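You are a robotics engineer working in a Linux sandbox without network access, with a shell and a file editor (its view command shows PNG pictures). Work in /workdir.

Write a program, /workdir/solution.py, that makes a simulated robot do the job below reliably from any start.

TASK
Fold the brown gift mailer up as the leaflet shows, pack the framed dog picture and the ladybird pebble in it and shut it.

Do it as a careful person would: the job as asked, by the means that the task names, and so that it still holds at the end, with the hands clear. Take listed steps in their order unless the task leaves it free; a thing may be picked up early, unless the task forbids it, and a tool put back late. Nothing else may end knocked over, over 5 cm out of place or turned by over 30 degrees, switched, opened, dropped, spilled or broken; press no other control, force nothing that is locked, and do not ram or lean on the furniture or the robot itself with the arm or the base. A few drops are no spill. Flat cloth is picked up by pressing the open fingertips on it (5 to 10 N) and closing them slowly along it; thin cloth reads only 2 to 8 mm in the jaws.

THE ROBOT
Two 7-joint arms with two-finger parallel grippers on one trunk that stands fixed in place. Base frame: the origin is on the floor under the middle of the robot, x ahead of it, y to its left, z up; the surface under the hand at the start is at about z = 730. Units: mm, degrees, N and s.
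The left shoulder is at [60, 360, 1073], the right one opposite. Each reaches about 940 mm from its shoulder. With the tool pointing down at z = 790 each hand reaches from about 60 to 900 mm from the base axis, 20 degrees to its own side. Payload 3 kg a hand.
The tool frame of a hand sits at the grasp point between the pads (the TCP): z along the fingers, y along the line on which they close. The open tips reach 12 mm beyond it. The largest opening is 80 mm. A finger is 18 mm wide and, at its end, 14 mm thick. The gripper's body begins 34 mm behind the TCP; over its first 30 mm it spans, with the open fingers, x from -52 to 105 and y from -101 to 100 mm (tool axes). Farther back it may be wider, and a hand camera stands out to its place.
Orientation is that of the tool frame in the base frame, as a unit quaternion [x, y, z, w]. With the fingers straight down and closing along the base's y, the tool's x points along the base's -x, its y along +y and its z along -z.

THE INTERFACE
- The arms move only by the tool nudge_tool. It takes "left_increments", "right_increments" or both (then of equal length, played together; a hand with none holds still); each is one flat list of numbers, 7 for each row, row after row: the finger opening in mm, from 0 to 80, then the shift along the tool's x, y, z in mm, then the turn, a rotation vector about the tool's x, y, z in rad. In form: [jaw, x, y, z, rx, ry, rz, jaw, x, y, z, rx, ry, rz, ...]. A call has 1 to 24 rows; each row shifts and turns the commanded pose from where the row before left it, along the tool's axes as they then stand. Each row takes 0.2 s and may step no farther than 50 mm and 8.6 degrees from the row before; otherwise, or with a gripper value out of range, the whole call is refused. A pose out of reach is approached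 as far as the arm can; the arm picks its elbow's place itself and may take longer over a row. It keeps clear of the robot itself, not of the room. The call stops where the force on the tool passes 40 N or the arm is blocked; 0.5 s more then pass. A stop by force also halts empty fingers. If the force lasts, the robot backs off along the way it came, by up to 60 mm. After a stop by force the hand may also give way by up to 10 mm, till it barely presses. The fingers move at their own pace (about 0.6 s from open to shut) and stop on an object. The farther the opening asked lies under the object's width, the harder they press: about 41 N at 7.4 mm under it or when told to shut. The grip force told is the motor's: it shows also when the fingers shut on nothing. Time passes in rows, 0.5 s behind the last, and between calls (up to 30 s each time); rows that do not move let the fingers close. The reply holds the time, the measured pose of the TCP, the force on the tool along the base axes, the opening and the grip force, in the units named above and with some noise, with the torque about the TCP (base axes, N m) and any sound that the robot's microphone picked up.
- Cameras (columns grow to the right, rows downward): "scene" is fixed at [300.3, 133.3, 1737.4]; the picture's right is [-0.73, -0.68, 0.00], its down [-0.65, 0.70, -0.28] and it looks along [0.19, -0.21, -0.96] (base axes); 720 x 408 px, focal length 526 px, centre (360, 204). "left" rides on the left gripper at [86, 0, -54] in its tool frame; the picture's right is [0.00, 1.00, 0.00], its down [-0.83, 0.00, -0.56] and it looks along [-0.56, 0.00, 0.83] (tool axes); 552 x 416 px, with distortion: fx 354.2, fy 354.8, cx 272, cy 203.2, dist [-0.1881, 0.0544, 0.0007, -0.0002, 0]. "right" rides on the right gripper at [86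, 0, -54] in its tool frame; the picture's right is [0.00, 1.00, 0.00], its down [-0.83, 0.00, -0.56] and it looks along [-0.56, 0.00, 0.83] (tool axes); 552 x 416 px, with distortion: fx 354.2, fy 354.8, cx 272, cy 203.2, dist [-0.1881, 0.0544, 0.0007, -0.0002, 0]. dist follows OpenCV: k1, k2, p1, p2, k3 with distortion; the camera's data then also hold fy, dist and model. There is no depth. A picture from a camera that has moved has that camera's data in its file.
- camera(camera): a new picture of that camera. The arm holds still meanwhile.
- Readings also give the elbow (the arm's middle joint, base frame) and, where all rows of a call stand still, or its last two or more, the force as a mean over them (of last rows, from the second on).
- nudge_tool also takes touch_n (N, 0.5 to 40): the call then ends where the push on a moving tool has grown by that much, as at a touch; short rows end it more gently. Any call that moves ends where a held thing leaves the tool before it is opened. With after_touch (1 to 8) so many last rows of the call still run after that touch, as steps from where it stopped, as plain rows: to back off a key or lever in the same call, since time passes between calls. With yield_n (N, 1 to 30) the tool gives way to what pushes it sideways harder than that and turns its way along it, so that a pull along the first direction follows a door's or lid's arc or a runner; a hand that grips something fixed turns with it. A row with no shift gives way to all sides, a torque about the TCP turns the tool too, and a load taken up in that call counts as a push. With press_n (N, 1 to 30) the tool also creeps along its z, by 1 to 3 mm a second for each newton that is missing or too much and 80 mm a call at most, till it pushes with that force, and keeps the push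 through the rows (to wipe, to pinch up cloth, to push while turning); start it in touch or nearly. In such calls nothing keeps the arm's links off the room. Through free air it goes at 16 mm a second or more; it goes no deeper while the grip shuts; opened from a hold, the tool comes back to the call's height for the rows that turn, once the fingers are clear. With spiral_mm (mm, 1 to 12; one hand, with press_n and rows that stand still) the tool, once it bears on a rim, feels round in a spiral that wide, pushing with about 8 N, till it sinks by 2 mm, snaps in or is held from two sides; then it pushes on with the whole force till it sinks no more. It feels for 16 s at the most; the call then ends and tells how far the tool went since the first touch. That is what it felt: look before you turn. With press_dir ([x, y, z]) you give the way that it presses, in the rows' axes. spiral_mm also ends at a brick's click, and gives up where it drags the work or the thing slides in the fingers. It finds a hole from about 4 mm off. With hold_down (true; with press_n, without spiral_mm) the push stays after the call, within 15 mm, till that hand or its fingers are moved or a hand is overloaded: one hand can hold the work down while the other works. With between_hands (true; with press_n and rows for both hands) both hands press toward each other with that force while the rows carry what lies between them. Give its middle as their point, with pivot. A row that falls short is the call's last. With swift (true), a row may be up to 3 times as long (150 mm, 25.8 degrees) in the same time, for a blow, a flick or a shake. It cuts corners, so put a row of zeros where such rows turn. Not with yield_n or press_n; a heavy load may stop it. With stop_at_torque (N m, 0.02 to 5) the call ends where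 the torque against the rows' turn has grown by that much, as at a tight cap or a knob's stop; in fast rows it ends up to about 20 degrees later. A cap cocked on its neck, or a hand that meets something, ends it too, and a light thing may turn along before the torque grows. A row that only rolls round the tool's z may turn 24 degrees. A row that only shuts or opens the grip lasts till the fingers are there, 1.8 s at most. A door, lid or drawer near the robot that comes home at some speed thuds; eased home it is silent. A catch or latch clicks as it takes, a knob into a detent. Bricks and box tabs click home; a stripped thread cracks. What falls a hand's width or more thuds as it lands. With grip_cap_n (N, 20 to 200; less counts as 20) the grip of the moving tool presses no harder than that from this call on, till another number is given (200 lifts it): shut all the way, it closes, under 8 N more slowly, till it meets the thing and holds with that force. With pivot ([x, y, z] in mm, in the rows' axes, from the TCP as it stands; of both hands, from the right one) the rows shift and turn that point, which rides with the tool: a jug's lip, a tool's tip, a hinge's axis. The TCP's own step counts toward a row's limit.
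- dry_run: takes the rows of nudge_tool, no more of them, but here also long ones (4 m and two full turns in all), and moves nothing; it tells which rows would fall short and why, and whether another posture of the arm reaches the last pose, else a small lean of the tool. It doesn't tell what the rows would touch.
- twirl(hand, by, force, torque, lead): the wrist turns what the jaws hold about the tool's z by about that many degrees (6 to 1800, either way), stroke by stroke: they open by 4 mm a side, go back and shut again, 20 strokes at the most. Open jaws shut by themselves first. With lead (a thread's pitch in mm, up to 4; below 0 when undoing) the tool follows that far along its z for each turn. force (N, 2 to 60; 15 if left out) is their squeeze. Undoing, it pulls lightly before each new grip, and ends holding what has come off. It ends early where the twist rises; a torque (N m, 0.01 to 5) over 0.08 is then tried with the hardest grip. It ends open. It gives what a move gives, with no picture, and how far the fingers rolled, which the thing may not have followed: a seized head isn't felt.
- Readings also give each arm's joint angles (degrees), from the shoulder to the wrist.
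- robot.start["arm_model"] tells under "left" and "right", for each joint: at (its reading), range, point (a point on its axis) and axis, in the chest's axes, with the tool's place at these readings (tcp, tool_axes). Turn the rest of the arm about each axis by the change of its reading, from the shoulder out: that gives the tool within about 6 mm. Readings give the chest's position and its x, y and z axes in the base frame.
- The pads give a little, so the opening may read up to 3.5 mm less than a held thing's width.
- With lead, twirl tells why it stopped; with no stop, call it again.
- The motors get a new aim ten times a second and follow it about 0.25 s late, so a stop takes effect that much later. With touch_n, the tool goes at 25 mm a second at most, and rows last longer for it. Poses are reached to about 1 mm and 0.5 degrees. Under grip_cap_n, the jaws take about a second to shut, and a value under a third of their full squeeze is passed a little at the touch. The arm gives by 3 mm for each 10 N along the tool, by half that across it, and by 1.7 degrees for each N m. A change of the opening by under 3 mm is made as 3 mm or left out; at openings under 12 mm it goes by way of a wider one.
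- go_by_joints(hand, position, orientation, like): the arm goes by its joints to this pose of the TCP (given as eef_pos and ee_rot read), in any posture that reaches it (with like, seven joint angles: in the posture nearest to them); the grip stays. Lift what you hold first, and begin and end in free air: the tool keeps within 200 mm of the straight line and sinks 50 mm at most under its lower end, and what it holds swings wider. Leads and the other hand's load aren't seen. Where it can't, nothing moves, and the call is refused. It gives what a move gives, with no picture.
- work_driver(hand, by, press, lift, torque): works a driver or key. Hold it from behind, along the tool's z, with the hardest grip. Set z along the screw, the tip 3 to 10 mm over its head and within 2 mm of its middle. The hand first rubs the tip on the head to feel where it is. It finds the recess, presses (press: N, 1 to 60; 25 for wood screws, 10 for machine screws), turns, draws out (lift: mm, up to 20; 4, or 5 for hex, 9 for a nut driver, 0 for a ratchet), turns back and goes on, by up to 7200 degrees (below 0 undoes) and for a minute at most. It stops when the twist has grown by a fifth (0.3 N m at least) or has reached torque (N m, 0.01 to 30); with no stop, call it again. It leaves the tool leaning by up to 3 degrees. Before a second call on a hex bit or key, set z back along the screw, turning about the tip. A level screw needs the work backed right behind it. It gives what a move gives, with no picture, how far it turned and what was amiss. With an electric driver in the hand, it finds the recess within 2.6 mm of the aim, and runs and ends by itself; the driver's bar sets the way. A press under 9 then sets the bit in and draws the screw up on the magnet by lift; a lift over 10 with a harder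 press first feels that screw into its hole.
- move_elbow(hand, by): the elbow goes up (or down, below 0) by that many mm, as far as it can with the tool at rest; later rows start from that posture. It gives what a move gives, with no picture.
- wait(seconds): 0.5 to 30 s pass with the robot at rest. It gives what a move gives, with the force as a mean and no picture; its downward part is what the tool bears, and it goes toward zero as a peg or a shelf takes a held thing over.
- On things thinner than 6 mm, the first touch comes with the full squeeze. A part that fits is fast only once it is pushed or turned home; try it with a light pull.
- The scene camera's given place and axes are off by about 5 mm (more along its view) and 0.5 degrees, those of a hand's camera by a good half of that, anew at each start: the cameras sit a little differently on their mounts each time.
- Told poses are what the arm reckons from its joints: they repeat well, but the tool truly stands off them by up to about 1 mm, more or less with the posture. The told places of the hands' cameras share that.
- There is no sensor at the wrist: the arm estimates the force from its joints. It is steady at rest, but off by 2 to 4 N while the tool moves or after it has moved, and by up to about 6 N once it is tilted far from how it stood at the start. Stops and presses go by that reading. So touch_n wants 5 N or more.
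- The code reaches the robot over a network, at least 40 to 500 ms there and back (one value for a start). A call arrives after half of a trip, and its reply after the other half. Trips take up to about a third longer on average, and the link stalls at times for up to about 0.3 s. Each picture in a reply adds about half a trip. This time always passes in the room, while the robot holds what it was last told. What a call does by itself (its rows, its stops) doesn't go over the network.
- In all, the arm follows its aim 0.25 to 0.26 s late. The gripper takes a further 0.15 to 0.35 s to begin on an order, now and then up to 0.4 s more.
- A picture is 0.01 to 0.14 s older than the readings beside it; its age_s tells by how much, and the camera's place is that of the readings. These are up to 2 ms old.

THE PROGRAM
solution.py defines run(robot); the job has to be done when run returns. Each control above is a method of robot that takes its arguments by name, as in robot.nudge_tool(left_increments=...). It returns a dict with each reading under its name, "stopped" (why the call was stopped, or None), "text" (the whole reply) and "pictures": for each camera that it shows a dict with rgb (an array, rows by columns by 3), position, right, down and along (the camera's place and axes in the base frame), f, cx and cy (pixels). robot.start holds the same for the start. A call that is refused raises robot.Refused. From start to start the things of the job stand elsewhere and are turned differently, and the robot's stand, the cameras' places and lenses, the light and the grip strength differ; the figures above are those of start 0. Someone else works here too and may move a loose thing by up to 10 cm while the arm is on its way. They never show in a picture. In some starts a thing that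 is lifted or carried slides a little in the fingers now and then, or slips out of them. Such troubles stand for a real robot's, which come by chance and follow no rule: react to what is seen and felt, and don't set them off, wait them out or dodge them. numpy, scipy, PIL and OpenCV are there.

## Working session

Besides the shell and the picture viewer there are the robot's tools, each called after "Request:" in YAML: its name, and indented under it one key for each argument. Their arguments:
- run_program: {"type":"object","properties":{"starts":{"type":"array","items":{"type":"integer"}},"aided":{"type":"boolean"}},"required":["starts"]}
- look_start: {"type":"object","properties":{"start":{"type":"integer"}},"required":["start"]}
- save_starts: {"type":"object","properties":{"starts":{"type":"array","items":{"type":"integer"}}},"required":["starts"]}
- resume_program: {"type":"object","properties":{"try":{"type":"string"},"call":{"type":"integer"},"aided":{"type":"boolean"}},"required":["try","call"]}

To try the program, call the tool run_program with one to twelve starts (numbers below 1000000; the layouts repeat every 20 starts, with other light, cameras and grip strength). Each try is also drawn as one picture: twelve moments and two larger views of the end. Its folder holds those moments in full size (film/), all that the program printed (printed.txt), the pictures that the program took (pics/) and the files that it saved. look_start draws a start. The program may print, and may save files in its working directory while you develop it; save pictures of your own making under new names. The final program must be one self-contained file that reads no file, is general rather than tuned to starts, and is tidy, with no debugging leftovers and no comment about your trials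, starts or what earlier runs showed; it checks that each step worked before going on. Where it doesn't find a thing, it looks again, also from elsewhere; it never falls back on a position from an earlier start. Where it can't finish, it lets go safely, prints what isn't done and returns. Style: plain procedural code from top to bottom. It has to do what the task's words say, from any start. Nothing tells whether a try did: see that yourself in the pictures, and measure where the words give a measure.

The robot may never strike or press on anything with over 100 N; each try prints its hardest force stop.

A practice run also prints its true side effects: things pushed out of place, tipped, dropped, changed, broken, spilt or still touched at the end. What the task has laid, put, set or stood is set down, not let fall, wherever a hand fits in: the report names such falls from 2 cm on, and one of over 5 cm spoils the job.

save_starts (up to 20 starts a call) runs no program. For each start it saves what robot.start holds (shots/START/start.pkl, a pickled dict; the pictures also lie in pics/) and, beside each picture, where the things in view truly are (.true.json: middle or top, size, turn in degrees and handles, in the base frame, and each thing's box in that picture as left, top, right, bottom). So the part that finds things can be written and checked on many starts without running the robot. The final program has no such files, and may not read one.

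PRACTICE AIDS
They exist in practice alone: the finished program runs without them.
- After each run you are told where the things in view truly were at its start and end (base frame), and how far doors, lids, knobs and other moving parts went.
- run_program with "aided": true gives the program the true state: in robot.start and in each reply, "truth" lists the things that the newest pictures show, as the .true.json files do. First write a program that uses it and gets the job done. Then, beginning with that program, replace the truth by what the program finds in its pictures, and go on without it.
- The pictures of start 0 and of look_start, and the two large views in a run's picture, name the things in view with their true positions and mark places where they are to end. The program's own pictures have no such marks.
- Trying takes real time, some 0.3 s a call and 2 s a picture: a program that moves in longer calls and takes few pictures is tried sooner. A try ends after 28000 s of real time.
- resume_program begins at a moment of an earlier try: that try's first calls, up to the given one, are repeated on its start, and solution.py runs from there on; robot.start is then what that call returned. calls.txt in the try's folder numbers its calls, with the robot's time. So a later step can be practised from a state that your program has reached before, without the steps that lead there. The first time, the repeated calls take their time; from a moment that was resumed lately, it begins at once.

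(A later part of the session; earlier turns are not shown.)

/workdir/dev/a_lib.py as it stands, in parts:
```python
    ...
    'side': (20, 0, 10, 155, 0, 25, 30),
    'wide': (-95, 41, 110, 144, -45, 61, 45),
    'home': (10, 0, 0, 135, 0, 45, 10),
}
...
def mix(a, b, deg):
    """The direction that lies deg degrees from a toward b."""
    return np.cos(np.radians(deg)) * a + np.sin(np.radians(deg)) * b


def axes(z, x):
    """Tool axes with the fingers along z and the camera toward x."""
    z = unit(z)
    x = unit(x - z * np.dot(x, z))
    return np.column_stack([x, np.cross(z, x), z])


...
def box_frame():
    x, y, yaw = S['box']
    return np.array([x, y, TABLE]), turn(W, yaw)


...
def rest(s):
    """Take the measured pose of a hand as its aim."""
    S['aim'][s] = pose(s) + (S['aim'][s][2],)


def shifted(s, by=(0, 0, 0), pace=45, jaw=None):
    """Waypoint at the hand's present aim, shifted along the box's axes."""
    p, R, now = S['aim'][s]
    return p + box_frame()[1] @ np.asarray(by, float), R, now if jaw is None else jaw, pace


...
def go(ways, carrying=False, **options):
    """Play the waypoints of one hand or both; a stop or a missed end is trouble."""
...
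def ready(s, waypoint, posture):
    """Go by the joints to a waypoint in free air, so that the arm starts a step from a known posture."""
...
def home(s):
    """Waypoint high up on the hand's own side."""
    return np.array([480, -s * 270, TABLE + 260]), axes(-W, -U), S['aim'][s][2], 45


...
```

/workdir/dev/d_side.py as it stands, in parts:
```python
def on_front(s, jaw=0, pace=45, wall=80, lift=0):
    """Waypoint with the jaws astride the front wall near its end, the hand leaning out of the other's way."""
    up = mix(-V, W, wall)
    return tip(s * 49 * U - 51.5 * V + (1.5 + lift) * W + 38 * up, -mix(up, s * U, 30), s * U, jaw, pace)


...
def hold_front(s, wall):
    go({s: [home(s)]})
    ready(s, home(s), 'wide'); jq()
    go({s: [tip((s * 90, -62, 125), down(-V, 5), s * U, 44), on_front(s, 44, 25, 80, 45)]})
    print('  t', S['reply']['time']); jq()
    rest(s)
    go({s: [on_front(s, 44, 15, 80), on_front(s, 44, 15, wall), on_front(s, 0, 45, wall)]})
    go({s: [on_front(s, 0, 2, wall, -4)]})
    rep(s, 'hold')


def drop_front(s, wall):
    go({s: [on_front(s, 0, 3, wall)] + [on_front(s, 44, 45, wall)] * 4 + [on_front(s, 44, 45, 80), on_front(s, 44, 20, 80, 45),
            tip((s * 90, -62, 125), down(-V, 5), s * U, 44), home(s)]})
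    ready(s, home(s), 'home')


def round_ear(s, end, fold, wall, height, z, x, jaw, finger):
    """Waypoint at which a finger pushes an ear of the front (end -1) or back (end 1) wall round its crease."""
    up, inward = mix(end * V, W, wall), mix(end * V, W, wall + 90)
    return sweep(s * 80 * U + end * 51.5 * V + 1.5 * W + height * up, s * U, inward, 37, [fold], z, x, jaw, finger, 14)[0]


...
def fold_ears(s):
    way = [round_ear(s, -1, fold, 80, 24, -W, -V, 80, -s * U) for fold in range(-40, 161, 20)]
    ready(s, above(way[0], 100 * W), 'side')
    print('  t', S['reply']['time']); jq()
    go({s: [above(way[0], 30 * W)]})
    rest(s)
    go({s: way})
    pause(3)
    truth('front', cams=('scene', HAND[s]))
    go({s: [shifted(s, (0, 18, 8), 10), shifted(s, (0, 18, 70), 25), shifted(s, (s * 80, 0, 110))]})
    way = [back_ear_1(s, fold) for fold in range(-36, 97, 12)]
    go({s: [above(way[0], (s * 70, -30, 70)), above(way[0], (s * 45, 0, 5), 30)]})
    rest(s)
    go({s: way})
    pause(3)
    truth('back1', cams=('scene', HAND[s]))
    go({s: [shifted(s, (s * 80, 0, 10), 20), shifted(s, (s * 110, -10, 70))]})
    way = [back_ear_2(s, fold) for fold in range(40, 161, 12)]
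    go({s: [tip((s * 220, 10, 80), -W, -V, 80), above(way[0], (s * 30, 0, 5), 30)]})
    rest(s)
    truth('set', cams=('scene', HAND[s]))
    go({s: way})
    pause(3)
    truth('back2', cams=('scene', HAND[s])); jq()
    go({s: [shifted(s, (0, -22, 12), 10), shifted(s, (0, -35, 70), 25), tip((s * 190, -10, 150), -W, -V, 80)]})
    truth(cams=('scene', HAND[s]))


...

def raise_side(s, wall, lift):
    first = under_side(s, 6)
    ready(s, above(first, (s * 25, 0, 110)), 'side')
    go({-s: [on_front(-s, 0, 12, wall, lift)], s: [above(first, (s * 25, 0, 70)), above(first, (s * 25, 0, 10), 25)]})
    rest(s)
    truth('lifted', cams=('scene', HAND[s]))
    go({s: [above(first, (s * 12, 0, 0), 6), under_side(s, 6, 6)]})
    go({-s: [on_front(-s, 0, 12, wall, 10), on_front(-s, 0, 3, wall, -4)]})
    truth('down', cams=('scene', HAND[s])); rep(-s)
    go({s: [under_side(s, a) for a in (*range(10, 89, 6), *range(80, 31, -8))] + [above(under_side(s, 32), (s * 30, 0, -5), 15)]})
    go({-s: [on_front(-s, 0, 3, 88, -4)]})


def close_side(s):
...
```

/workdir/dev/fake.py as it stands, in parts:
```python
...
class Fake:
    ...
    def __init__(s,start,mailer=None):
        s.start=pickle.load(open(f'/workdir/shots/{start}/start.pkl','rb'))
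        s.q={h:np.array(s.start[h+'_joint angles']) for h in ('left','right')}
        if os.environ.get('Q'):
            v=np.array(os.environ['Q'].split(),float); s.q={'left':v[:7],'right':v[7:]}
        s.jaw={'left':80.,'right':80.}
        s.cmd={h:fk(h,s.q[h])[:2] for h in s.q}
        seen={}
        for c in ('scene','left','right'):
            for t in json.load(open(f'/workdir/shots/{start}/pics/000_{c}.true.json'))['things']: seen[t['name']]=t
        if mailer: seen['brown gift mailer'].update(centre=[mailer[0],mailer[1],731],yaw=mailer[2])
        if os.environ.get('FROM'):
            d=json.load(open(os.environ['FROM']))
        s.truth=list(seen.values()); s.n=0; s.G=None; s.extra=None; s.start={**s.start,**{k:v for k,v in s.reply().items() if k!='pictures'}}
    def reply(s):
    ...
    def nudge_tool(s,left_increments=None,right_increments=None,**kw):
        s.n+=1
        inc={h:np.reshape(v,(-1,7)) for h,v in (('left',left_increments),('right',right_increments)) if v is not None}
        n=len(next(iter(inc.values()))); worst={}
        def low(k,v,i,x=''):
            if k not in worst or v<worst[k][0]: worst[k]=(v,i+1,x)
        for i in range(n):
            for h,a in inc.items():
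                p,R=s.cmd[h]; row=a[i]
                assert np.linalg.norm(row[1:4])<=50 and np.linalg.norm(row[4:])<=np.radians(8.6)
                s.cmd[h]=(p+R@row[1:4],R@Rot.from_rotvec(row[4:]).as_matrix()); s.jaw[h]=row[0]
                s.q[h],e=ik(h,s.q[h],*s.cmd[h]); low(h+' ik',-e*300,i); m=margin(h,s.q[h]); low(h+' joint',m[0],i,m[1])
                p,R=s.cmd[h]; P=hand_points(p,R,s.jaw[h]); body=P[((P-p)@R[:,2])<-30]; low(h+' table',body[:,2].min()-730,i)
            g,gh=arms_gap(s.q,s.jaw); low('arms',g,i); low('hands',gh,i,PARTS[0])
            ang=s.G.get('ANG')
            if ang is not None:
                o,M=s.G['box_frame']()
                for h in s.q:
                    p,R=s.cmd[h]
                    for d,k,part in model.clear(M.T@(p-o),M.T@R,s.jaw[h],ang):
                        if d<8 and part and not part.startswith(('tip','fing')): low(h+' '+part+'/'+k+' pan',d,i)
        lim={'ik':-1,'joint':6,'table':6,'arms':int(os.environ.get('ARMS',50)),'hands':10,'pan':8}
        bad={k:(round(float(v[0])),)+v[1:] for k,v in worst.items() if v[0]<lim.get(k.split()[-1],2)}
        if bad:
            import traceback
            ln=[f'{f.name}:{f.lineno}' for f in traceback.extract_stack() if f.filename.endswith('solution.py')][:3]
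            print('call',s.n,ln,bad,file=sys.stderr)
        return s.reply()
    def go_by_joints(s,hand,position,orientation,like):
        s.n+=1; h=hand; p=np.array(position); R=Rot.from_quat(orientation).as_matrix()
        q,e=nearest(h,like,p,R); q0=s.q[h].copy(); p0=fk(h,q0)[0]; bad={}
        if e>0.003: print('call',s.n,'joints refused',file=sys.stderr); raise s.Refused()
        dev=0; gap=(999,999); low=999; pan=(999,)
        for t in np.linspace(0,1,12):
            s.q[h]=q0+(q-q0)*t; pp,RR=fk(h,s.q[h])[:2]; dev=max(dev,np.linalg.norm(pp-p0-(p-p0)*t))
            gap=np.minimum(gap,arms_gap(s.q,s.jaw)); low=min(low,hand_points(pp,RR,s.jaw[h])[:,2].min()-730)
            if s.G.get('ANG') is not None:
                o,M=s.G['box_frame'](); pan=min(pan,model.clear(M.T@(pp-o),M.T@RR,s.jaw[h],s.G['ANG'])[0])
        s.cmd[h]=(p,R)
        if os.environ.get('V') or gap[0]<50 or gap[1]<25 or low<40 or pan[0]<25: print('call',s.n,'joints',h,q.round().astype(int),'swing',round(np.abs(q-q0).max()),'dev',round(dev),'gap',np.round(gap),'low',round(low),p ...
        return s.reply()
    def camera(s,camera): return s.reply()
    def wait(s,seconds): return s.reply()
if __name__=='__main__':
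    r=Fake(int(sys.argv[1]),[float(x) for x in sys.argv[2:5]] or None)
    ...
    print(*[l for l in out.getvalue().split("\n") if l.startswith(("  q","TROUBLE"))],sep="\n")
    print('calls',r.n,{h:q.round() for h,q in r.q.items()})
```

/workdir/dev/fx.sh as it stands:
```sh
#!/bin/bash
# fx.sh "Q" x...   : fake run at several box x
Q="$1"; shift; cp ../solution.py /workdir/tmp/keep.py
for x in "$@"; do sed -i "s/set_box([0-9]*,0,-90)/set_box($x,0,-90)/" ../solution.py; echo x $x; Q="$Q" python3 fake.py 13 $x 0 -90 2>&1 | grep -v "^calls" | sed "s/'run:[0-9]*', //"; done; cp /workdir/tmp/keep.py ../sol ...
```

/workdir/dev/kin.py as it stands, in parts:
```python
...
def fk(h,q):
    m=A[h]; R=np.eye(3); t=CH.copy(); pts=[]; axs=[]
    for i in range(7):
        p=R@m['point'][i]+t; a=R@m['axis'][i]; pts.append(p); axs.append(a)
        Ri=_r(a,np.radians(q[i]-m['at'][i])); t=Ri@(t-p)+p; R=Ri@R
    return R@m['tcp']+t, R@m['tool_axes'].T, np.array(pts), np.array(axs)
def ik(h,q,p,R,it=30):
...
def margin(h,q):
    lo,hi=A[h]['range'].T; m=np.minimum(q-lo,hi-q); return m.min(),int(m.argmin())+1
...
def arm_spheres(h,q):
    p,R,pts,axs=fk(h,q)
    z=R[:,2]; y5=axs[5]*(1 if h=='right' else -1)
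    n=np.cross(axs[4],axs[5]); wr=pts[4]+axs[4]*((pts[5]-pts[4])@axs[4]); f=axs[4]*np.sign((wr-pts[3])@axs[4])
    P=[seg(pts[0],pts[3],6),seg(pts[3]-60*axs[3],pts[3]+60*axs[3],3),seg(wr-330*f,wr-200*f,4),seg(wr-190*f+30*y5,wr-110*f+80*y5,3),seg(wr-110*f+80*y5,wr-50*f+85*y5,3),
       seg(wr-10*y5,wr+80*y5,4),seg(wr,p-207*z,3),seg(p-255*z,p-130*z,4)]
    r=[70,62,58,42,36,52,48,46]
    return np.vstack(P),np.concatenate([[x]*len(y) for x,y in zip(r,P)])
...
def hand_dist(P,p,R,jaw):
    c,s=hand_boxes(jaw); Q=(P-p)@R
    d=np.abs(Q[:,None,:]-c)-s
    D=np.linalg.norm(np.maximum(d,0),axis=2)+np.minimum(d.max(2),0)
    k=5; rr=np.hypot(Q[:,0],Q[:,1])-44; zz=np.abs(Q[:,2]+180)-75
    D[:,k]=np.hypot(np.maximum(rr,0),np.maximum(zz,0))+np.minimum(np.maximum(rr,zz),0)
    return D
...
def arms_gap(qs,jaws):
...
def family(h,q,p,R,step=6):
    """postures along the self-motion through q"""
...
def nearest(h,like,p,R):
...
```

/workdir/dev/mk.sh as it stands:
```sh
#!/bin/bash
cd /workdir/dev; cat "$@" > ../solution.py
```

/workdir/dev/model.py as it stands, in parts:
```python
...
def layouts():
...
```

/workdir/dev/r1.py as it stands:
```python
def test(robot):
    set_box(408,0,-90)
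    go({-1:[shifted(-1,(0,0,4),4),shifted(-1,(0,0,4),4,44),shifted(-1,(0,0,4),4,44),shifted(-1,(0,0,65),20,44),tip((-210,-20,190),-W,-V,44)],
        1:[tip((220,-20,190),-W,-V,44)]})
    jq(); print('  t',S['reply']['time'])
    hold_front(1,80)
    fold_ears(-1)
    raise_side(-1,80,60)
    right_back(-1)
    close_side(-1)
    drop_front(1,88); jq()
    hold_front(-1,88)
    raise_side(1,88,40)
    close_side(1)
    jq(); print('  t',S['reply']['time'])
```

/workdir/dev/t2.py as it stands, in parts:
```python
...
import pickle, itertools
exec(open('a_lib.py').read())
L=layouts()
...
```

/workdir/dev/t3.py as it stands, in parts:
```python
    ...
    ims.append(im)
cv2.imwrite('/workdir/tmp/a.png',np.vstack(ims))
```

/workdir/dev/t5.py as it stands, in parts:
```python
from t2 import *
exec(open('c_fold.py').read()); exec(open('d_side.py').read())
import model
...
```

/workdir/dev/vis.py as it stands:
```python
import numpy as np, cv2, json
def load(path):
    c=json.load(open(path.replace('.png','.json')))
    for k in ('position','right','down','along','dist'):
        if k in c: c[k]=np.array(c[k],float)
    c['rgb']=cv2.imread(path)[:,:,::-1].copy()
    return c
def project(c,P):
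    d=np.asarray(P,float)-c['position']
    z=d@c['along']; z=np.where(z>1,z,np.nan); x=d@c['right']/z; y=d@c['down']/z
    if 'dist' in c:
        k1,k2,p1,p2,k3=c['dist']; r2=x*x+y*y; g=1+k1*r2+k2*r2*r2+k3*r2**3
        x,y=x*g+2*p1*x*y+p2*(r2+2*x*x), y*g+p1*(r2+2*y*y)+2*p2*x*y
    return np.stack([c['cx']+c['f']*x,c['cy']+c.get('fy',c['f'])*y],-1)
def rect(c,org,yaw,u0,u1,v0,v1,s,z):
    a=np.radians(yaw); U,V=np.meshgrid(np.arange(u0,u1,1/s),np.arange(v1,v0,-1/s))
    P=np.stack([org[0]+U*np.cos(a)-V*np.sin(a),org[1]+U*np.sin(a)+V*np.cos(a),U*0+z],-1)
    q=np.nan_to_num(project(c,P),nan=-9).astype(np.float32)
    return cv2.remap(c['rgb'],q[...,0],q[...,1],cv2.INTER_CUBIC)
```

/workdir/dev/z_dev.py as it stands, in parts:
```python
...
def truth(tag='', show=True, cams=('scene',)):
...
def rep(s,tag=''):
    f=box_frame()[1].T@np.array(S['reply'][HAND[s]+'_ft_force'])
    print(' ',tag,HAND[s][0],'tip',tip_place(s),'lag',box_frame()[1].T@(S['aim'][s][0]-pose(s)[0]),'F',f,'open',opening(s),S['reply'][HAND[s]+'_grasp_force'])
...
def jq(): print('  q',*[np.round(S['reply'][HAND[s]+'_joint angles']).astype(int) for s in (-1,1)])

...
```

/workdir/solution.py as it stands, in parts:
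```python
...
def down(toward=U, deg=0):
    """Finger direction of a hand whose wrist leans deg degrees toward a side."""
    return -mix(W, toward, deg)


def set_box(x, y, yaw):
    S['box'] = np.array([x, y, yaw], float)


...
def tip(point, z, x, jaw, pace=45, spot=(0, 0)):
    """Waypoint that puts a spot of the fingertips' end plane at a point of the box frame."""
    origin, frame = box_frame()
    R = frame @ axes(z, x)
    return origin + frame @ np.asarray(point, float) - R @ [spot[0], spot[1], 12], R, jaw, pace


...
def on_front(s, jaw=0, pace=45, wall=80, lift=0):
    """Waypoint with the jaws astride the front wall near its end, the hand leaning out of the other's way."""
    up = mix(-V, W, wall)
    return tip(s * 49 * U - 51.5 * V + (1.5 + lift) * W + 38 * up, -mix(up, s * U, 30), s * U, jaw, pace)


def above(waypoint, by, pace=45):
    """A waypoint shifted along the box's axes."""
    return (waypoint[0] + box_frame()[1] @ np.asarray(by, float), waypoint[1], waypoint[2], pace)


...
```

View /workdir/tmp/all.png

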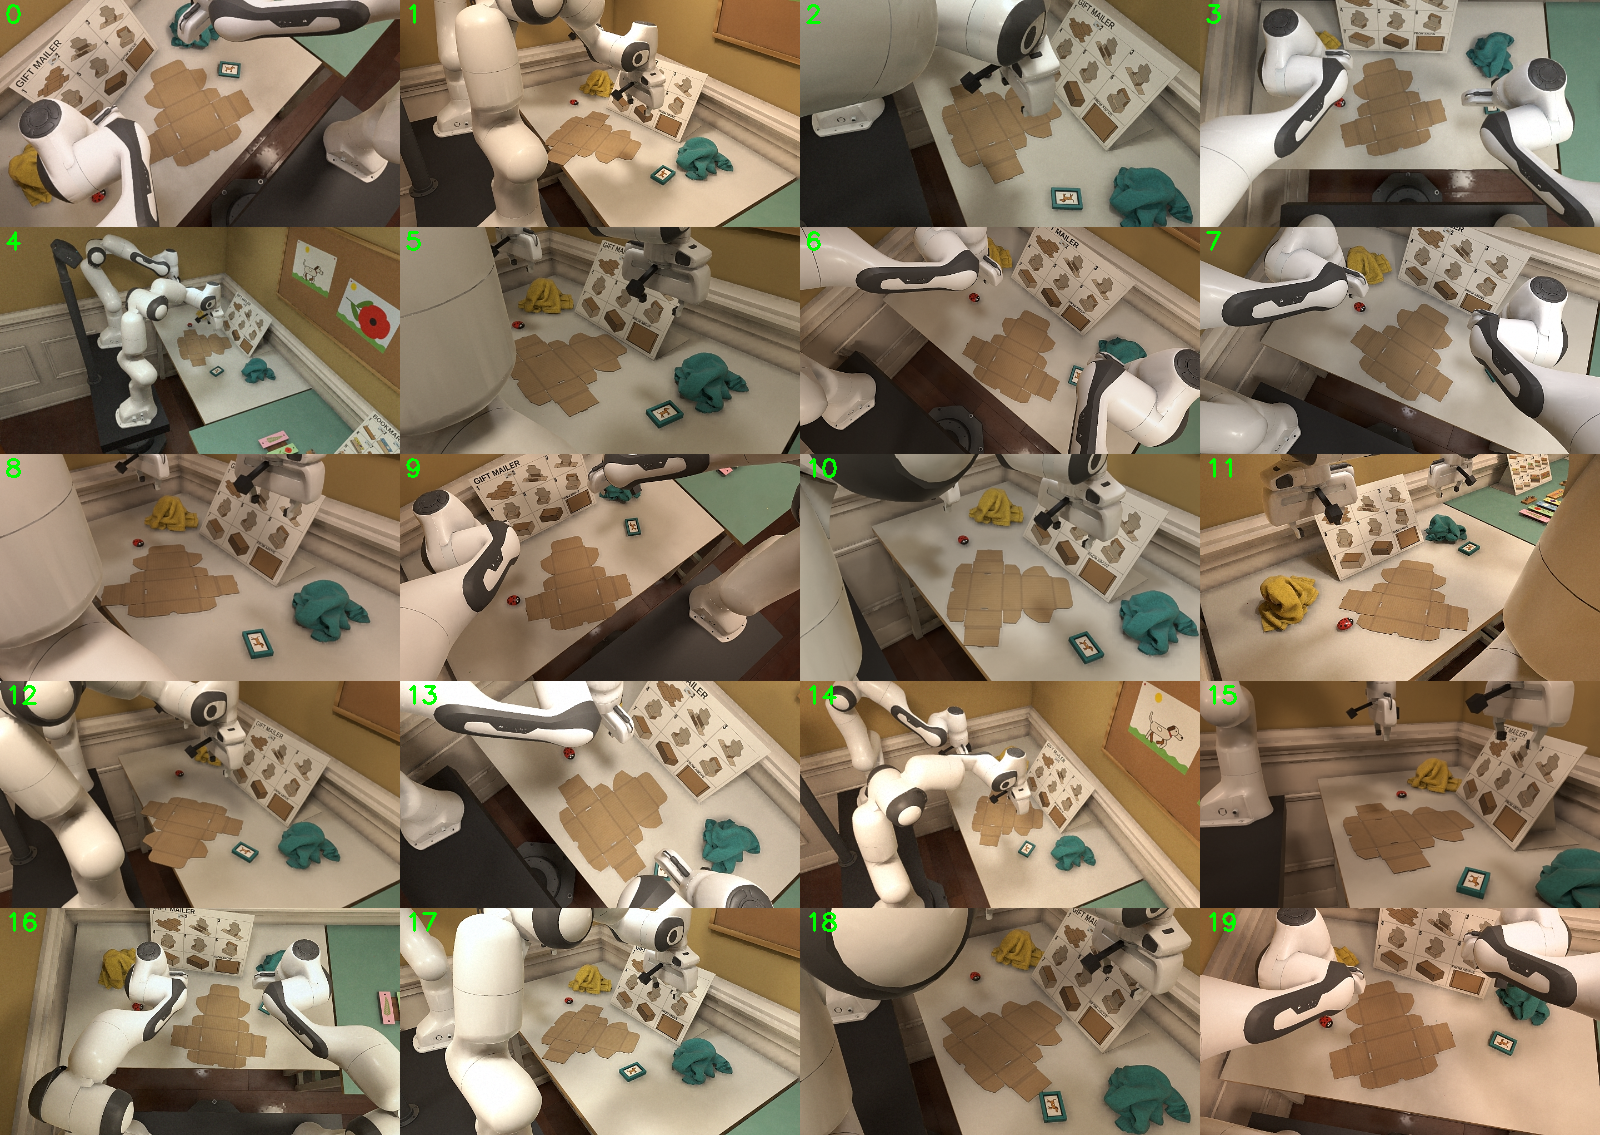

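```bash
cd /workdir/dev; python3 - <<'E'
import model,numpy as np
from kin import *
for i,L in enumerate(model.layouts()):
    g=lambda n: [round(v) for v in L[n]['centre'][:2]]+[round(L[n].get('yaw',0))] if n in L else None
    print(i,'leaf',g('mailer leaflet'),'mailer',g('brown gift mailer'),'pic',g('framed dog picture'),'peb',g('ladybird pebble'),[ (n[:6],g(n)[:2]) for n in L if 'smock' in n or 'yellow' in n])
P,r=arm_spheres('left',np.array([-91.9, 33.8, 107.8, 143.6, -41.2, 60.8, 43.5])); print((P[:,1]+r).max(),P[(P[:,1]+r).argmax()])
E
```

```text
0 leaf None mailer [470, -55, -109] pic [528, -292, -144] peb [545, 339, -91] [('yellow', [746, 410])]
1 leaf None mailer [444, 26, -148] pic [576, -360, 15] peb [552, 291, -72] [('yellow', [746, 359]), ('teal p', [749, -367])]
2 leaf None mailer [400, 138, -90] pic [509, -187, 154] peb [506, 359, -99] []
3 leaf None mailer [472, 77, -75] pic [546, -309, -174] peb [553, 293, -107] [('yellow', [746, 410])]
4 leaf None mailer [530, 83, -101] pic [569, -217, -160] peb [595, 335, -106] []
5 leaf None mailer [438, 61, -102] pic [524, -303, -18] peb [514, 340, -74] [('yellow', [696, 410]), ('teal p', [699, -317])]
6 leaf None mailer [524, -48, -79] pic [671, -284, -162] peb [665, 275, -77] [('yellow', [846, 359])]
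7 leaf None mailer [434, 53, -102] pic [537, -298, 140] peb [581, 294, -101] [('teal p', [749, -367])]
8 leaf None mailer [432, 39, -32] pic [472, -279, -119] peb [493, 337, -86] [('yellow', [696, 410]), ('teal p', [699, -317])]
9 leaf None mailer [376, 27, -112] pic [491, -339, -28] peb [512, 239, -124] [('yellow', [696, 310]), ('teal p', [699, -417])]
10 leaf None mailer [505, 12, -129] pic [591, -318, -105] peb [586, 278, -99] []
11 leaf [840, 61, -89] mailer [494, 174, -142] pic [586, -260, 95] peb [549, 356, -92] [('teal p', [749, -267]), ('yellow', [746, 459])]
12 leaf None mailer [448, -43, 136] pic [543, -303, -65] peb [524, 272, -81] []
13 leaf [871, 3, -89] mailer [452, -41, -94] pic [523, -290, -141] peb [536, 242, -96] []
14 leaf None mailer [595, 4, -120] pic [660, -270, 35] peb [685, 271, -73] []
15 leaf None mailer [446, 128, -88] pic [557, -169, -133] peb [576, 378, -99] [('teal p', [749, -267])]
16 leaf [885, 92, -97] mailer [462, 6, -97] pic [628, -216, -30] peb [614, 368, -98] []
17 leaf [846, 4, -85] mailer [491, 106, -144] pic [530, -228, -3] peb [577, 328, -101] [('teal p', [749, -317])]
18 leaf [786, 56, -87] mailer [408, -5, -72] pic [477, -253, -109] peb [483, 345, -89] [('teal p', [699, -317])]
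19 leaf [797, 16, -99] mailer [431, 110, -65] pic [512, -249, 72] peb [489, 352, -119] [('teal p', [699, -317])]
627.3728275896717 [ 150.09899102  565.37282759 1318.06932022]
```

```bash
cd /workdir/dev; python3 - <<'E'
from vis import *
out=[]
for s in (13,9,15,6):
    c=load(f'/workdir/shots/{s}/pics/000_scene.png')
    m=rect(c,(0,0),-90,-750,750,100,1000,0.45,730)[:,:,::-1].copy()
    for y in range(-600,701,100):
        px=int((750-y)*0.45); cv2.line(m,(px,0),(px,400),(0,255,0) if y else (0,0,255),1); cv2.putText(m,str(y),(px+2,12),0,0.4,(255,255,255),1)
    cv2.putText(m,str(s),(5,390),0,1,(0,255,255),2); out.append(m)
cv2.imwrite('/workdir/tmp/a.png',np.vstack([np.hstack(out[:2]),np.hstack(out[2:])]))
E
```

```text
(no output)
```

View /workdir/tmp/a.png

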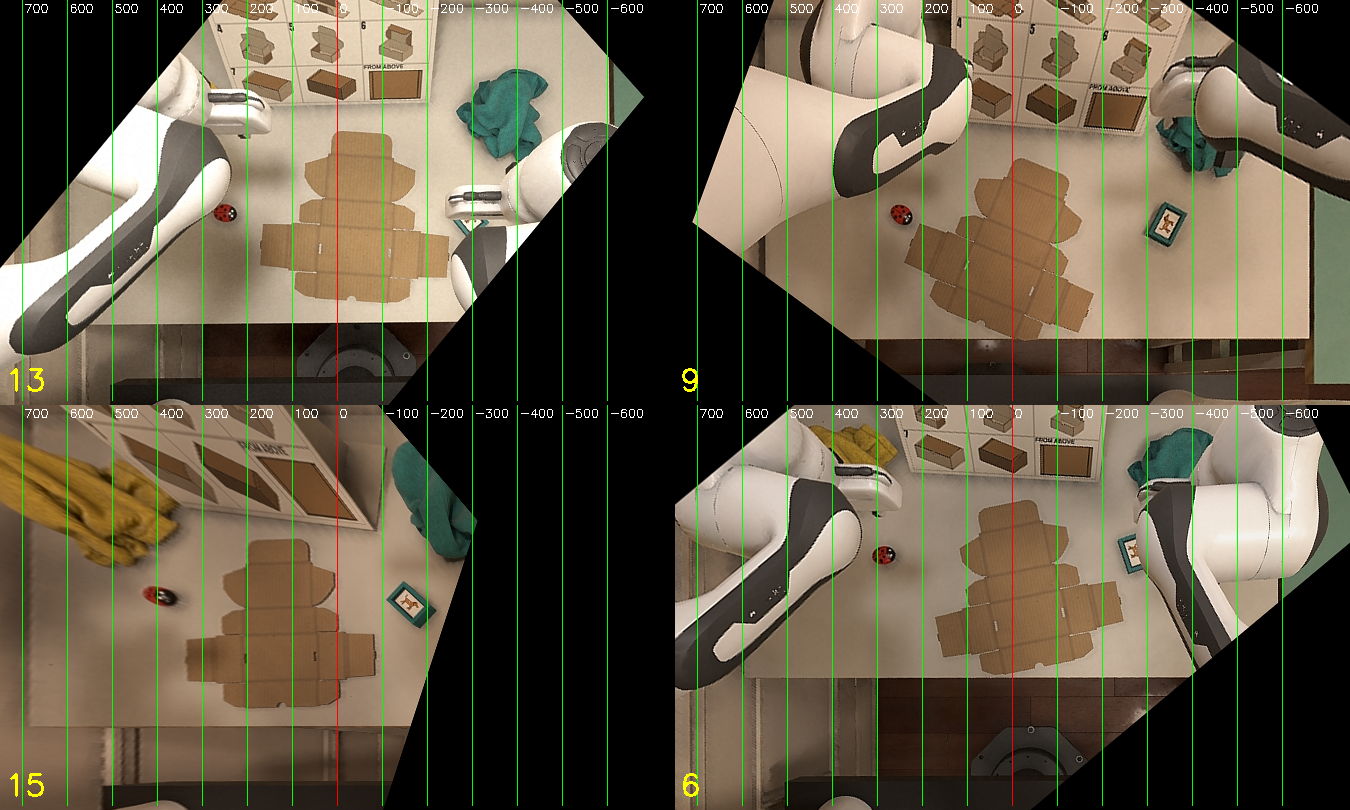

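```bash
cd /workdir/dev; python3 - <<'E'
s=open('fake.py').read()
s=s.replace("s.truth=list(seen.values());","s.segs=[]; s.cur={}; s.truth=list(seen.values());")
s=s.replace("            g,gh=arms_gap(s.q,s.jaw);","""            for h in s.cur:
                if h in inc: s.cur[h].append(s.cmd[h]+(s.jaw[h],s.q[OTHER[h]].copy(),s.jaw[OTHER[h]]))
            low('wall',wall_gap(s.q['left']),i)
            g,gh=arms_gap(s.q,s.jaw);""")
s=s.replace("lim={'ik':-1,","lim={'wall':15,'ik':-1,").replace("'hands':10","'hands':2").replace("os.environ.get('ARMS',50)","os.environ.get('ARMS',45)")
s=s.replace("        s.cmd[h]=(p,R)\n","""        s.cmd[h]=(p,R)
        import traceback
        s.cur[h]=[(p,R,s.jaw[h],s.q[OTHER[h]].copy(),s.jaw[OTHER[h]])]
        s.segs.append((h,[f.name for f in traceback.extract_stack() if f.filename.endswith('solution.py')][-2],list(like),s.cur[h]))
        if wall_gap(s.q['left'])<15: print('call',s.n,'wall',wall_gap(s.q['left']),file=sys.stderr)
""")
s=s.replace("    print('calls',r.n","    pickle.dump(r.segs,open('/workdir/tmp/segs_%s.pkl'%(sys.argv[2:3] or ['x'])[0],'wb'))\n    print('calls',r.n")
open('fake.py','w').write(s)
open('kin.py','a').write('''
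OTHER={'left':'right','right':'left'}
def wall_gap(q):
    P,r=arm_spheres('left',q); return 577-(P[:,1]+r).max()
''')
E
cat > opt.py <<'E'
"""python3 opt.py hand func [nth] [x...] : best start postures for a recorded segment (run fx.sh first)"""
import sys,pickle,numpy as np
from kin import *
from multiprocessing import Pool
h,fn=sys.argv[1:3]; nth=int(sys.argv[3]); xs=sys.argv[4:] or ['365','470']
def thin(seg):
    out=[seg[0]]
    for e in seg[1:]:
        if np.linalg.norm(e[0]-out[-1][0])>25 or np.linalg.norm(e[1]-out[-1][1])>0.2: out.append(e)
    return out
def score(a):
    q,seg=a; m=(999,0); w=999; g=999; q0=q; sp=0
    for k,(p,R,jaw,qo,jo) in enumerate(seg):
        q1,e=ik(h,q,p,R); sp=max(sp,np.abs(q1-q).max()); q=q1
        if e>3e-3: return (-99,q0,m,w,g,sp,q)
        m=min(m,margin(h,q)); w=min(w,wall_gap(q) if h=='left' else 99)
        A_,B_=arm_spheres(h,q),arm_spheres(OTHER[h],qo)
        g=min(g,(np.linalg.norm(A_[0][:,None]-B_[0],axis=2)-A_[1][:,None]-B_[1]).min())
    return (min(m[0],w/2,(g-30)/2,(60-sp)),q0,m,w,g,sp,q)
if __name__=='__main__':
  with Pool(2) as pool:
    for x in xs:
        seg=thin([s for s in pickle.load(open(f'/workdir/tmp/segs_{x}.pkl','rb')) if s[0]==h and s[1]==fn][nth][3])
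        p,R=seg[0][:2]; rng=np.random.default_rng(1); F=[]
        for k in range(30):
            q,e=ik(h,np.array([10,10,10,140,0,30,0.])+rng.normal(0,1,7)*[30,20,30,10,60,30,80],p,R,80)
            if e<1e-3 and margin(h,q)[0]>1 and not any(np.linalg.norm(np.array(f)-q,axis=1).min()<10 for f in F): F.append(family(h,q,p,R))
        C=[]
        for f in F:
            for q in f:
                if abs(q[0])<105 and (h!='left' or wall_gap(q)>0) and all(np.linalg.norm(q-c)>17 for c in C): C.append(q)
        res=sorted(pool.map(score,[(q,seg) for q in C]),key=lambda r:-r[0])
        print('x',x,'poses',len(seg),'cands',len(C)); shown=[]
        for sc,q,m,w,g,sp,qe in res:
            if sc>-50 and len(shown)<5 and all(np.linalg.norm(q-c)>30 for c in shown):
                shown.append(q); print('  %3.0f'%sc,q.round().astype(int),'margin %d j%d'%m,'wall %d gap %d jump %d'%(w,g,sp))
E
./fx.sh "47 25 -6 157 -20 -21 -30 40 25 -12 142 -58 2 87" 365 470 > /dev/null; time python3 opt.py left hold_front 0
```

```text
x 365 poses 17 cands 17
   15 [-68 -56  74 142  57  73 -30] margin 14 j4 wall 147 gap 166 jump 26
   11 [-76 -80  73 140  71  93 -38] margin 10 j4 wall 147 gap 179 jump 22
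x 470 poses 17 cands 17
   27 [-68 -56  74 142  57  73 -30] margin 26 j4 wall 147 gap 149 jump 23
   16 [-76 -80  73 140  71  93 -38] margin 16 j2 wall 147 gap 143 jump 18
   15 [-57 -36  68 144  40  58 -18] margin 14 j3 wall 147 gap 146 jump 41
   11 [ -5 -14  17 147   6  47   8] margin 10 j6 wall 76 gap 211 jump 21
    9 [-29 -18  41 147  16  48   0] margin 9 j6 wall 57 gap 211 jump 25
real	0m1.468s
user	0m1.991s
sys	0m0.054s
```

```bash
cd /workdir/dev; cat > t6.py <<'E'
from kin import *
G={}; exec(open('/workdir/solution.py').read(),G); globals().update({k:v for k,v in G.items() if k[0]!='_'})
h='left'; s=-1
def path(q,wps):
    m=(99,0); w=999
    for wp in wps:
        p0,R0=fk(h,q)[:2]; rv=Rot.from_matrix(R0.T@wp[1]).as_rotvec()
        for t in np.linspace(0,1,9)[1:]:
            q,e=ik(h,q,p0+(wp[0]-p0)*t,R0@Rot.from_rotvec(rv*t).as_matrix()); m=min(m,margin(h,q)); w=min(w,wall_gap(q))
    return q,m,w
def dev(q0,q1):
    P=np.array([fk(h,q0+(q1-q0)*t)[0] for t in np.linspace(0,1,15)]); D=P-(P[0]+(P[-1]-P[0])*np.linspace(0,1,15)[:,None]); return D[np.linalg.norm(D,axis=1).argmax()].round(), round(min(wall_gap(q0+(q1-q0)*t) for t in np.linspace(0,1,15)))
for x in (365,470):
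    set_box(x,0,-90)
    wp=on_front(s,44,45,85,0); q,e=nearest(h,(-30,50,50,144,-125,7,40),*wp[:2]); print(x,q.round(),round(wall_gap(q)))
    A_=tip((s * 90, -62, 125), down(-V, 5), s * U, 44)
    for name,wps in (('up',[on_front(s,44,45,80,110)]),('A',[on_front(s,44,45,80,45),A_]),('A0',[on_front(s,44,45,80,45),tip((s*20,-62,140),down(-V,5),s*U,44)]),
       ('mid',[on_front(s,44,45,80,45),A_,tip((s*30,-30,260),-W,s*U,44)]),('lean',[on_front(s,44,45,80,130),above(on_front(s,44,45,80,240),(-s*40,50,0))])):
        q1,m,w=path(q,wps); qh,e=nearest(h,(10,0,0,135,0,45,-60),*wps[-1][:2])
        print('   ',name,q1.round(),m[0].round(),m[1],'wall',round(w),'| normal',qh.round(),dev(qh,q1))
E
python3 t6.py
```

```text
365 [ -36.   53.   55.  147. -134.   15.   46.] 0
    up [ -51.   27.   78.  155. -120.    2.   48.] 19.0 4 wall 2 | normal [  26.   -6.   34.  158.  111.   11. -142.] (array([ 54., -13., -32.]), 34)
    A [-63.  20. 102. 161. -52.  29.  -3.] 11.0 4 wall -1 | normal [ 27.  -7.  23. 165.  -4.  18. -37.] (array([-28.,  27., -53.]), 68)
    A0 [-40.  21.  89. 152. -48.  34.   1.] 17.0 4 wall -1 | normal [ 32.  -2.  23. 155.  -9.  24. -27.] (array([-18.,  20., -45.]), 107)
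    mid [-63.  34. 116. 144. -37.  58. -12.] 11.0 4 wall -1 | normal [ 30. -16.  20. 146.   7.  49. -45.] (array([ -36.,   36., -128.]), 27)
    lean [ -82.    2.  118.  130. -145.  -30.   96.] 3.0 6 wall 2 | normal [ 47. -20.   4. 157.  44.  18. -80.] (array([  38., -103.,   20.]), 98)
470 [ -22.   46.   40.  133. -116.   -2.   32.] 51
    up [  -7.   18.   28.  139. -110.  -18.   39.] 15.0 6 wall 54 | normal [  27.    4.   18.  148.   90.   13. -134.] (array([101., -31.,  39.]), 118)
    A [-40.  17.  73. 149. -44.  28. -19.] 24.0 4 wall 40 | normal [ 25.   4.  12. 151. -11.  21. -43.] (array([-13.,   8., -27.]), 91)
    A0 [-25.  22.  67. 140. -43.  35. -14.] 27.0 4 wall 40 | normal [ 31.   8.  13. 143. -12.  27. -36.] (array([-12.,   8., -28.]), 118)
    mid [-54.  22.  98. 131. -27.  55. -30.] 24.0 4 wall 40 | normal [ 25.  -3.  16. 133.   1.  50. -50.] (array([-14.,   9., -67.]), 77)
    lean [  -8.   16.   42.  111. -161.  -33.  104.] 0.0 6 wall 56 | normal [ 31.  -7.  10. 142.  47.  24. -92.] (array([  41., -119.,   86.]), 140)
```

```bash
cd /workdir/dev; python3 - <<'E'
s=open('fake.py').read()
s=s.replace("                if h in inc: s.cur[h]","                s.cur[h]")
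open('fake.py','w').write(s)
s=open('opt.py').read()
s=s.replace("or np.linalg.norm(e[1]-out[-1][1])>0.2:","or np.linalg.norm(e[1]-out[-1][1])>0.2 or np.abs(e[3]-out[-1][3]).max()>8:")
s=s.replace("['365','470']","['440','485']")
s=s.replace("""        A_,B_=arm_spheres(h,q),arm_spheres(OTHER[h],qo)
        g=min(g,(np.linalg.norm(A_[0][:,None]-B_[0],axis=2)-A_[1][:,None]-B_[1]).min())
""","""        A_,B_=arm_spheres(h,q),arm_spheres(OTHER[h],qo)
        g=min(g,(np.linalg.norm(A_[0][:,None]-B_[0],axis=2)-A_[1][:,None]-B_[1]).min())
        po,Ro=fk(OTHER[h],qo)[:2]; g=min(g,25+(hand_dist(A_[0],po,Ro,jo).min(1)-A_[1]).min())
""")
open('opt.py','w').write(s)
s=open('a_lib.py').read()
s=s.replace("    'wide': (-95, 41, 110, 144, -45, 61, 45),\n","    'wall': (-20, 20, 55, 150, -10, 20, -50),\n")
open('a_lib.py','w').write(s)
s=open('d_side.py').read()
s=s.replace("""    go({s: [home(s)]})
    ready(s, home(s), 'wide'); jq()
    go({s: [tip((s * 90, -62, 125), down(-V, 5), s * U, 44), on_front(s, 44, 25, 80, 45)]})""","""    over = tip((s * 90, -62, 125), down(-V, 5), s * U, 44)
    go({s: [over]})
    ready(s, over, 'wall')
    go({s: [on_front(s, 44, 25, 80, 45)]})""")
s=s.replace("""            tip((s * 90, -62, 125), down(-V, 5), s * U, 44), home(s)]})
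    ready(s, home(s), 'home')""","""            tip((s * 90, -62, 125), down(-V, 5), s * U, 44), tip((s * 230, 0, 150), -W, -V, 44)]})""")
open('d_side.py','w').write(s)
E
./mk.sh a_lib.py c_fold.py d_side.py z_dev.py r1.py; V=1 ./fx.sh "47 25 -6 157 -20 -21 -30 40 25 -12 142 -58 2 87" 440 485;  python3 opt.py left hold_front 0; python3 opt.py right hold_front 0;  python3 opt.py left fold_ears 0; python3 opt.py left raise_side 0
```

```text
x 440
call 3 joints right [-17   2  57 156 -14  20 -38] swing 31 dev 1 gap [126. 147.] low 121 (999,)
call 5 ['test:483', 'hold_front:324'] {'right joint': (4, 3, 6)}
call 6 ['test:483', 'hold_front:325'] {'right joint': (3, 2, 6)}
call 7 joints left [ 24  -5  13 163   3  22  34] swing 55 dev 19 gap [145.  96.] low 121 (999,)
call 17 joints left [ 15  -2   3 154  66  35 -40] swing 70 dev 8 gap [196. 148.] low 114 (999,)
call 18 ['test:485', 'raise_side:412'] {'right joint': (5, 1, 6)}
call 20 ['test:485', 'raise_side:416'] {'right joint': (3, 10, 6)}
call 32 ['test:488', 'drop_front:330'] {'right joint': (3, 7, 6)}
call 35 joints left [-17   2  57 156 -14  20 -38] swing 65 dev 2 gap [145. 168.] low 120 (999,)
call 37 ['test:489', 'hold_front:324'] {'left joint': (4, 3, 6)}
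call 39 joints right [ 15  -2   3 154  66  35 -40] swing 68 dev 19 gap [231. 182.] low 124 (999,)
  q [-31 -23  58 155  30  41   1] [  1 -15  21 157   9  37  15]
  q [-31 -23  58 155  30  41   1] [ -5  25  33 158 -28 -23 -41]
  q [ 24  -5  13 163   3  22  34] [  5  34  24 155 -21 -30 -49]
  q [ 52  27 -18 143  -9  -1  45] [  5  34  24 155 -21 -30 -49]
  q [ 38  -4 -14 155  -2  29  26] [-48 -13  71 155  24  31   2]
  q [ -4  25  33 158 -28 -23 -41] [-48 -13  71 155  24  31   2]
  q [ -9  36  33 152 -34 -17 -41] [ 33  -4  -8 155  -1  29  26]
x 485
call 3 joints right [-15   9  49 149 -24  23 -34] swing 18 dev 2 gap [139. 147.] low 121 (999,)
call 7 joints left [ 21   0  11 157   0  23  32] swing 58 dev 14 gap [145.  96.] low 121 (999,)
call 17 joints left [  9   4   7 147  62  36 -38] swing 60 dev 9 gap [196. 148.] low 114 (999,)
call 35 joints left [-15   9  49 149 -24  23 -34] swing 53 dev 8 gap [175. 168.] low 115 (999,)
call 39 joints right [  9   4   7 147  62  36 -38] swing 64 dev 8 gap [232. 182.] low 124 (999,)
  q [-37 -12  59 149  16  38   9] [ -5  -8  25 150   5  37  15]
  q [-37 -12  59 149  16  38   9] [-11  28  36 152 -33 -17 -41]
  q [ 21   0  11 157   0  23  32] [  0  36  25 149 -28 -23 -46]
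  q [ 45  30 -15 136  -7   3  40] [  0  36  25 149 -28 -23 -46]
  q [ 34   2 -12 147   1  31  22] [-32   2  49 148  -3  31  19]
  q [-11  28  36 152 -34 -17 -41] [-32   2  49 148  -3  31  19]
  q [-16  40  37 145 -39 -10 -39] [ 32   2 -10 147   1  31  22]
x 440 poses 33 cands 16
    7 [  1   1  38 156 -12  20 -40] margin 7 j6 wall 82 gap 70 jump 21
    7 [-50  25  83 151 -56  34  -9] margin 22 j4 wall 13 gap 70 jump 51
    5 [-24   2  63 155 -15  20 -37] margin 5 j6 wall 85 gap 70 jump 22
    2 [-44   9  80 154 -32  23 -25] margin 1 j6 wall 99 gap 70 jump 38
   -4 [ 27   1  13 156 -10  20 -41] margin 2 j6 wall 79 gap 21 jump 45
x 485 poses 31 cands 15
   13 [  6   6  29 149 -16  22 -40] margin 13 j6 wall 71 gap 79 jump 20
   11 [-18   9  52 148 -26  24 -33] margin 11 j6 wall 45 gap 84 jump 20
    7 [-43  27  75 145 -55  35 -14] margin 7 j6 wall 20 gap 84 jump 43
    1 [ 69   6 -31 150   1  21 -52] margin 24 j4 wall 147 gap 32 jump 55
    0 [ 94  10 -54 149  12  22 -60] margin 24 j4 wall 147 gap 30 jump 49
x 440 poses 103 cands 21
   22 [-53  59  87 149 -81  63   3] margin 21 j2 wall 99 gap 81 jump 19
   18 [-51  35  84 150 -66  42  -3] margin 18 j4 wall 99 gap 81 jump 41
    5 [  1   1  38 156 -12  20 -40] margin 4 j6 wall 99 gap 77 jump 21
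    3 [-24   2  63 155 -15  20 -37] margin 2 j6 wall 99 gap 81 jump 28
    2 [ 27   1  13 156 -10  20 -41] margin 2 j6 wall 99 gap 34 jump 45
x 485 poses 100 cands 20
   28 [-50  48  82 143 -73  53  -4] margin 27 j4 wall 99 gap 86 jump 21
   11 [  6   6  29 149 -16  22 -40] margin 11 j6 wall 99 gap 78 jump 20
    9 [-18   9  52 148 -26  24 -33] margin 8 j6 wall 99 gap 86 jump 22
    9 [-52  72  87 142 -86  74   0] margin 8 j2 wall 99 gap 86 jump 14
    9 [-43  27  75 145 -55  35 -14] margin 8 j6 wall 99 gap 86 jump 43
x 440 poses 45 cands 21
   11 [  5  -6  33 163   9  22  30] margin 10 j4 wall 61 gap 124 jump 27
   11 [ 65  -6 -31 163  -8  22  42] margin 10 j4 wall 106 gap 55 jump 23
   11 [ 29  -5   8 163   2  22  35] margin 10 j4 wall 104 gap 124 jump 15
    9 [-40 -33  88 158  59  40  -5] margin 15 j4 wall 133 gap 48 jump 16
    9 [-41 -69  91 156  82  71 -16] margin 18 j4 wall 133 gap 48 jump 10
x 485 poses 45 cands 22
   17 [  3   0  30 157   0  23  32] margin 17 j4 wall 49 gap 124 jump 20
   17 [ 28   0   4 157   0  23  32] margin 17 j4 wall 114 gap 124 jump 15
   17 [ 54   0 -21 157   0  23  32] margin 17 j4 wall 133 gap 74 jump 18
   13 [ 79   0 -47 157   0  23  32] margin 17 j4 wall 133 gap 55 jump 22
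   11 [105   0 -72 157  -1  23  33] margin 17 j4 wall 133 gap 52 jump 32
x 440 poses 84 cands 26
   17 [-32  -2  50 154  67  36 -41] margin 16 j4 wall 56 gap 101 jump 37
   16 [ -7  -2  25 154  66  35 -40] margin 16 j4 wall 92 gap 101 jump 37
   16 [ 19  -2  -1 154  66  35 -40] margin 15 j4 wall 97 gap 98 jump 35
   11 [ 44  -2 -26 154  65  34 -39] margin 15 j4 wall 55 gap 52 jump 32
   11 [-71 -37  88 152  87  67 -48] margin 16 j4 wall 21 gap 101 jump 22
x 485 poses 82 cands 21
   24 [ 23   4  -7 147  63  37 -38] margin 24 j4 wall 100 gap 81 jump 30
   24 [ -2   4  18 147  61  35 -37] margin 23 j4 wall 97 gap 101 jump 33
   24 [-28   6  43 147  58  33 -36] margin 23 j4 wall 54 gap 101 jump 33
    9 [ 48   5 -33 146  65  39 -39] margin 24 j4 wall 74 gap 47 jump 27
    6 [-52  10  68 148  51  29 -31] margin 23 j4 wall 12 gap 101 jump 36
```

```bash
cd /workdir/dev; tail -14 ../runs/042_start13/calls.txt; python3 - <<'E'
s=open('a_lib.py').read()
s=s.replace("'wall': (-20, 20, 55, 150, -10, 20, -50),","'wall': (0, 0, 38, 155, -12, 20, -40),")
open('a_lib.py','w').write(s)
s=open('d_side.py').read()
a=s.index("def on_front("); b=s.index("def round_ear(")
s=s[:a]+'''def on_front(s, jaw=0, pace=45, lift=0):
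    """Waypoint with the jaws astride the front wall near its end, the hand leaning out of the other's way."""
    up = mix(-V, W, 85)
    return tip(s * 54 * U - 51.5 * V + (1.5 + lift) * W + 39 * up, -mix(up, s * U, 22), s * U, jaw, pace)


def above(waypoint, by, pace=45):
    """A waypoint shifted along the box's axes."""
    return (waypoint[0] + box_frame()[1] @ np.asarray(by, float), waypoint[1], waypoint[2], pace)


def over_front(s):
    return tip((s * 90, -62, 125), down(-V, 5), s * U, 44)


def hold_front(s):
    go({s: [over_front(s)]})
    ready(s, over_front(s), 'wall')
    go({s: [above(on_front(s, 44), (0, -5, 45), 25)]})
    rest(s)
    go({s: [above(on_front(s, 44), (0, -3, 0), 15), on_front(s, 44), on_front(s)]})
    go({s: [on_front(s, 0, 2, -4)]})
    rep(s, 'hold'); jq()


def drop_front(s):
    go({s: [on_front(s, 0, 3)] + [on_front(s, 44)] * 4 + [above(on_front(s, 44), (0, -5, 45), 20), over_front(s),
                                                         tip((s * 230, 0, 150), -W, -V, 44)]})


'''+s[b:]
s=s.replace("round_ear(s, -1, fold, 80, 24,","round_ear(s, -1, fold, 85, 24,")
s=s.replace("def raise_side(s, wall, lift):","def raise_side(s, lift):").replace("on_front(-s, 0, 12, wall, lift)","on_front(-s, 0, 12, lift)")
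s=s.replace("on_front(-s, 0, 12, wall, 10), on_front(-s, 0, 3, wall, -4)","on_front(-s, 0, 12, 10), on_front(-s, 0, 3, -4)")
s=s.replace("    go({-s: [on_front(-s, 0, 3, 88, -4)]})\n","")
open('d_side.py','w').write(s)
E
cat > r1.py <<'E'
def test(robot):
    set_box(408,0,-90)
    go({1:[shifted(1,(0,0,2),3,0),shifted(1,(0,32,2),6,0),shifted(1,(0,32,0),3,0)]+[shifted(1,(0,32,0),3,44)]*4+[shifted(1,(0,27,50),20,44)]})
    set_box(440,0,-90)
    go({1:[over_front(1),tip((230,0,150),-W,-V,44)]})
    ready(1,tip((230,0,150),-W,-V,44),'side')
    truth()
    hold_front(-1)
    raise_side(1,40)
    close_side(1)
    drop_front(-1)
    jq(); truth()
E
./mk.sh a_lib.py c_fold.py d_side.py z_dev.py r1.py; Q="30 -5 5 160 0 30 30 -45 63 59 146 -131 24 30" python3 fake.py 13 408 0 -90
```

```text
144 285.0 s nudge_tool
145 285.2 s camera
146 290.1 s nudge_tool
147 290.3 s camera
148 294.3 s nudge_tool
149 294.5 s camera
150 294.7 s camera
151 300.7 s nudge_tool
152 301.6 s nudge_tool
153 305.9 s go_by_joints
154 307.3 s nudge_tool
155 313.0 s go_by_joints
156 314.1 s nudge_tool
157 314.2 s camera
  q [ -2  30  38 154   6 -15 -67] [ 15  -5   4 156   1  29  18]
  q [  0  -5  20 156   4  29  16] [ 33  -4  -8 155  -1  29  26]
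calls 21 {'left': array([ -0.,  -5.,  20., 156.,   4.,  29.,  16.]), 'right': array([ 33.,  -4.,  -8., 155.,  -1.,  29.,  26.])}
```

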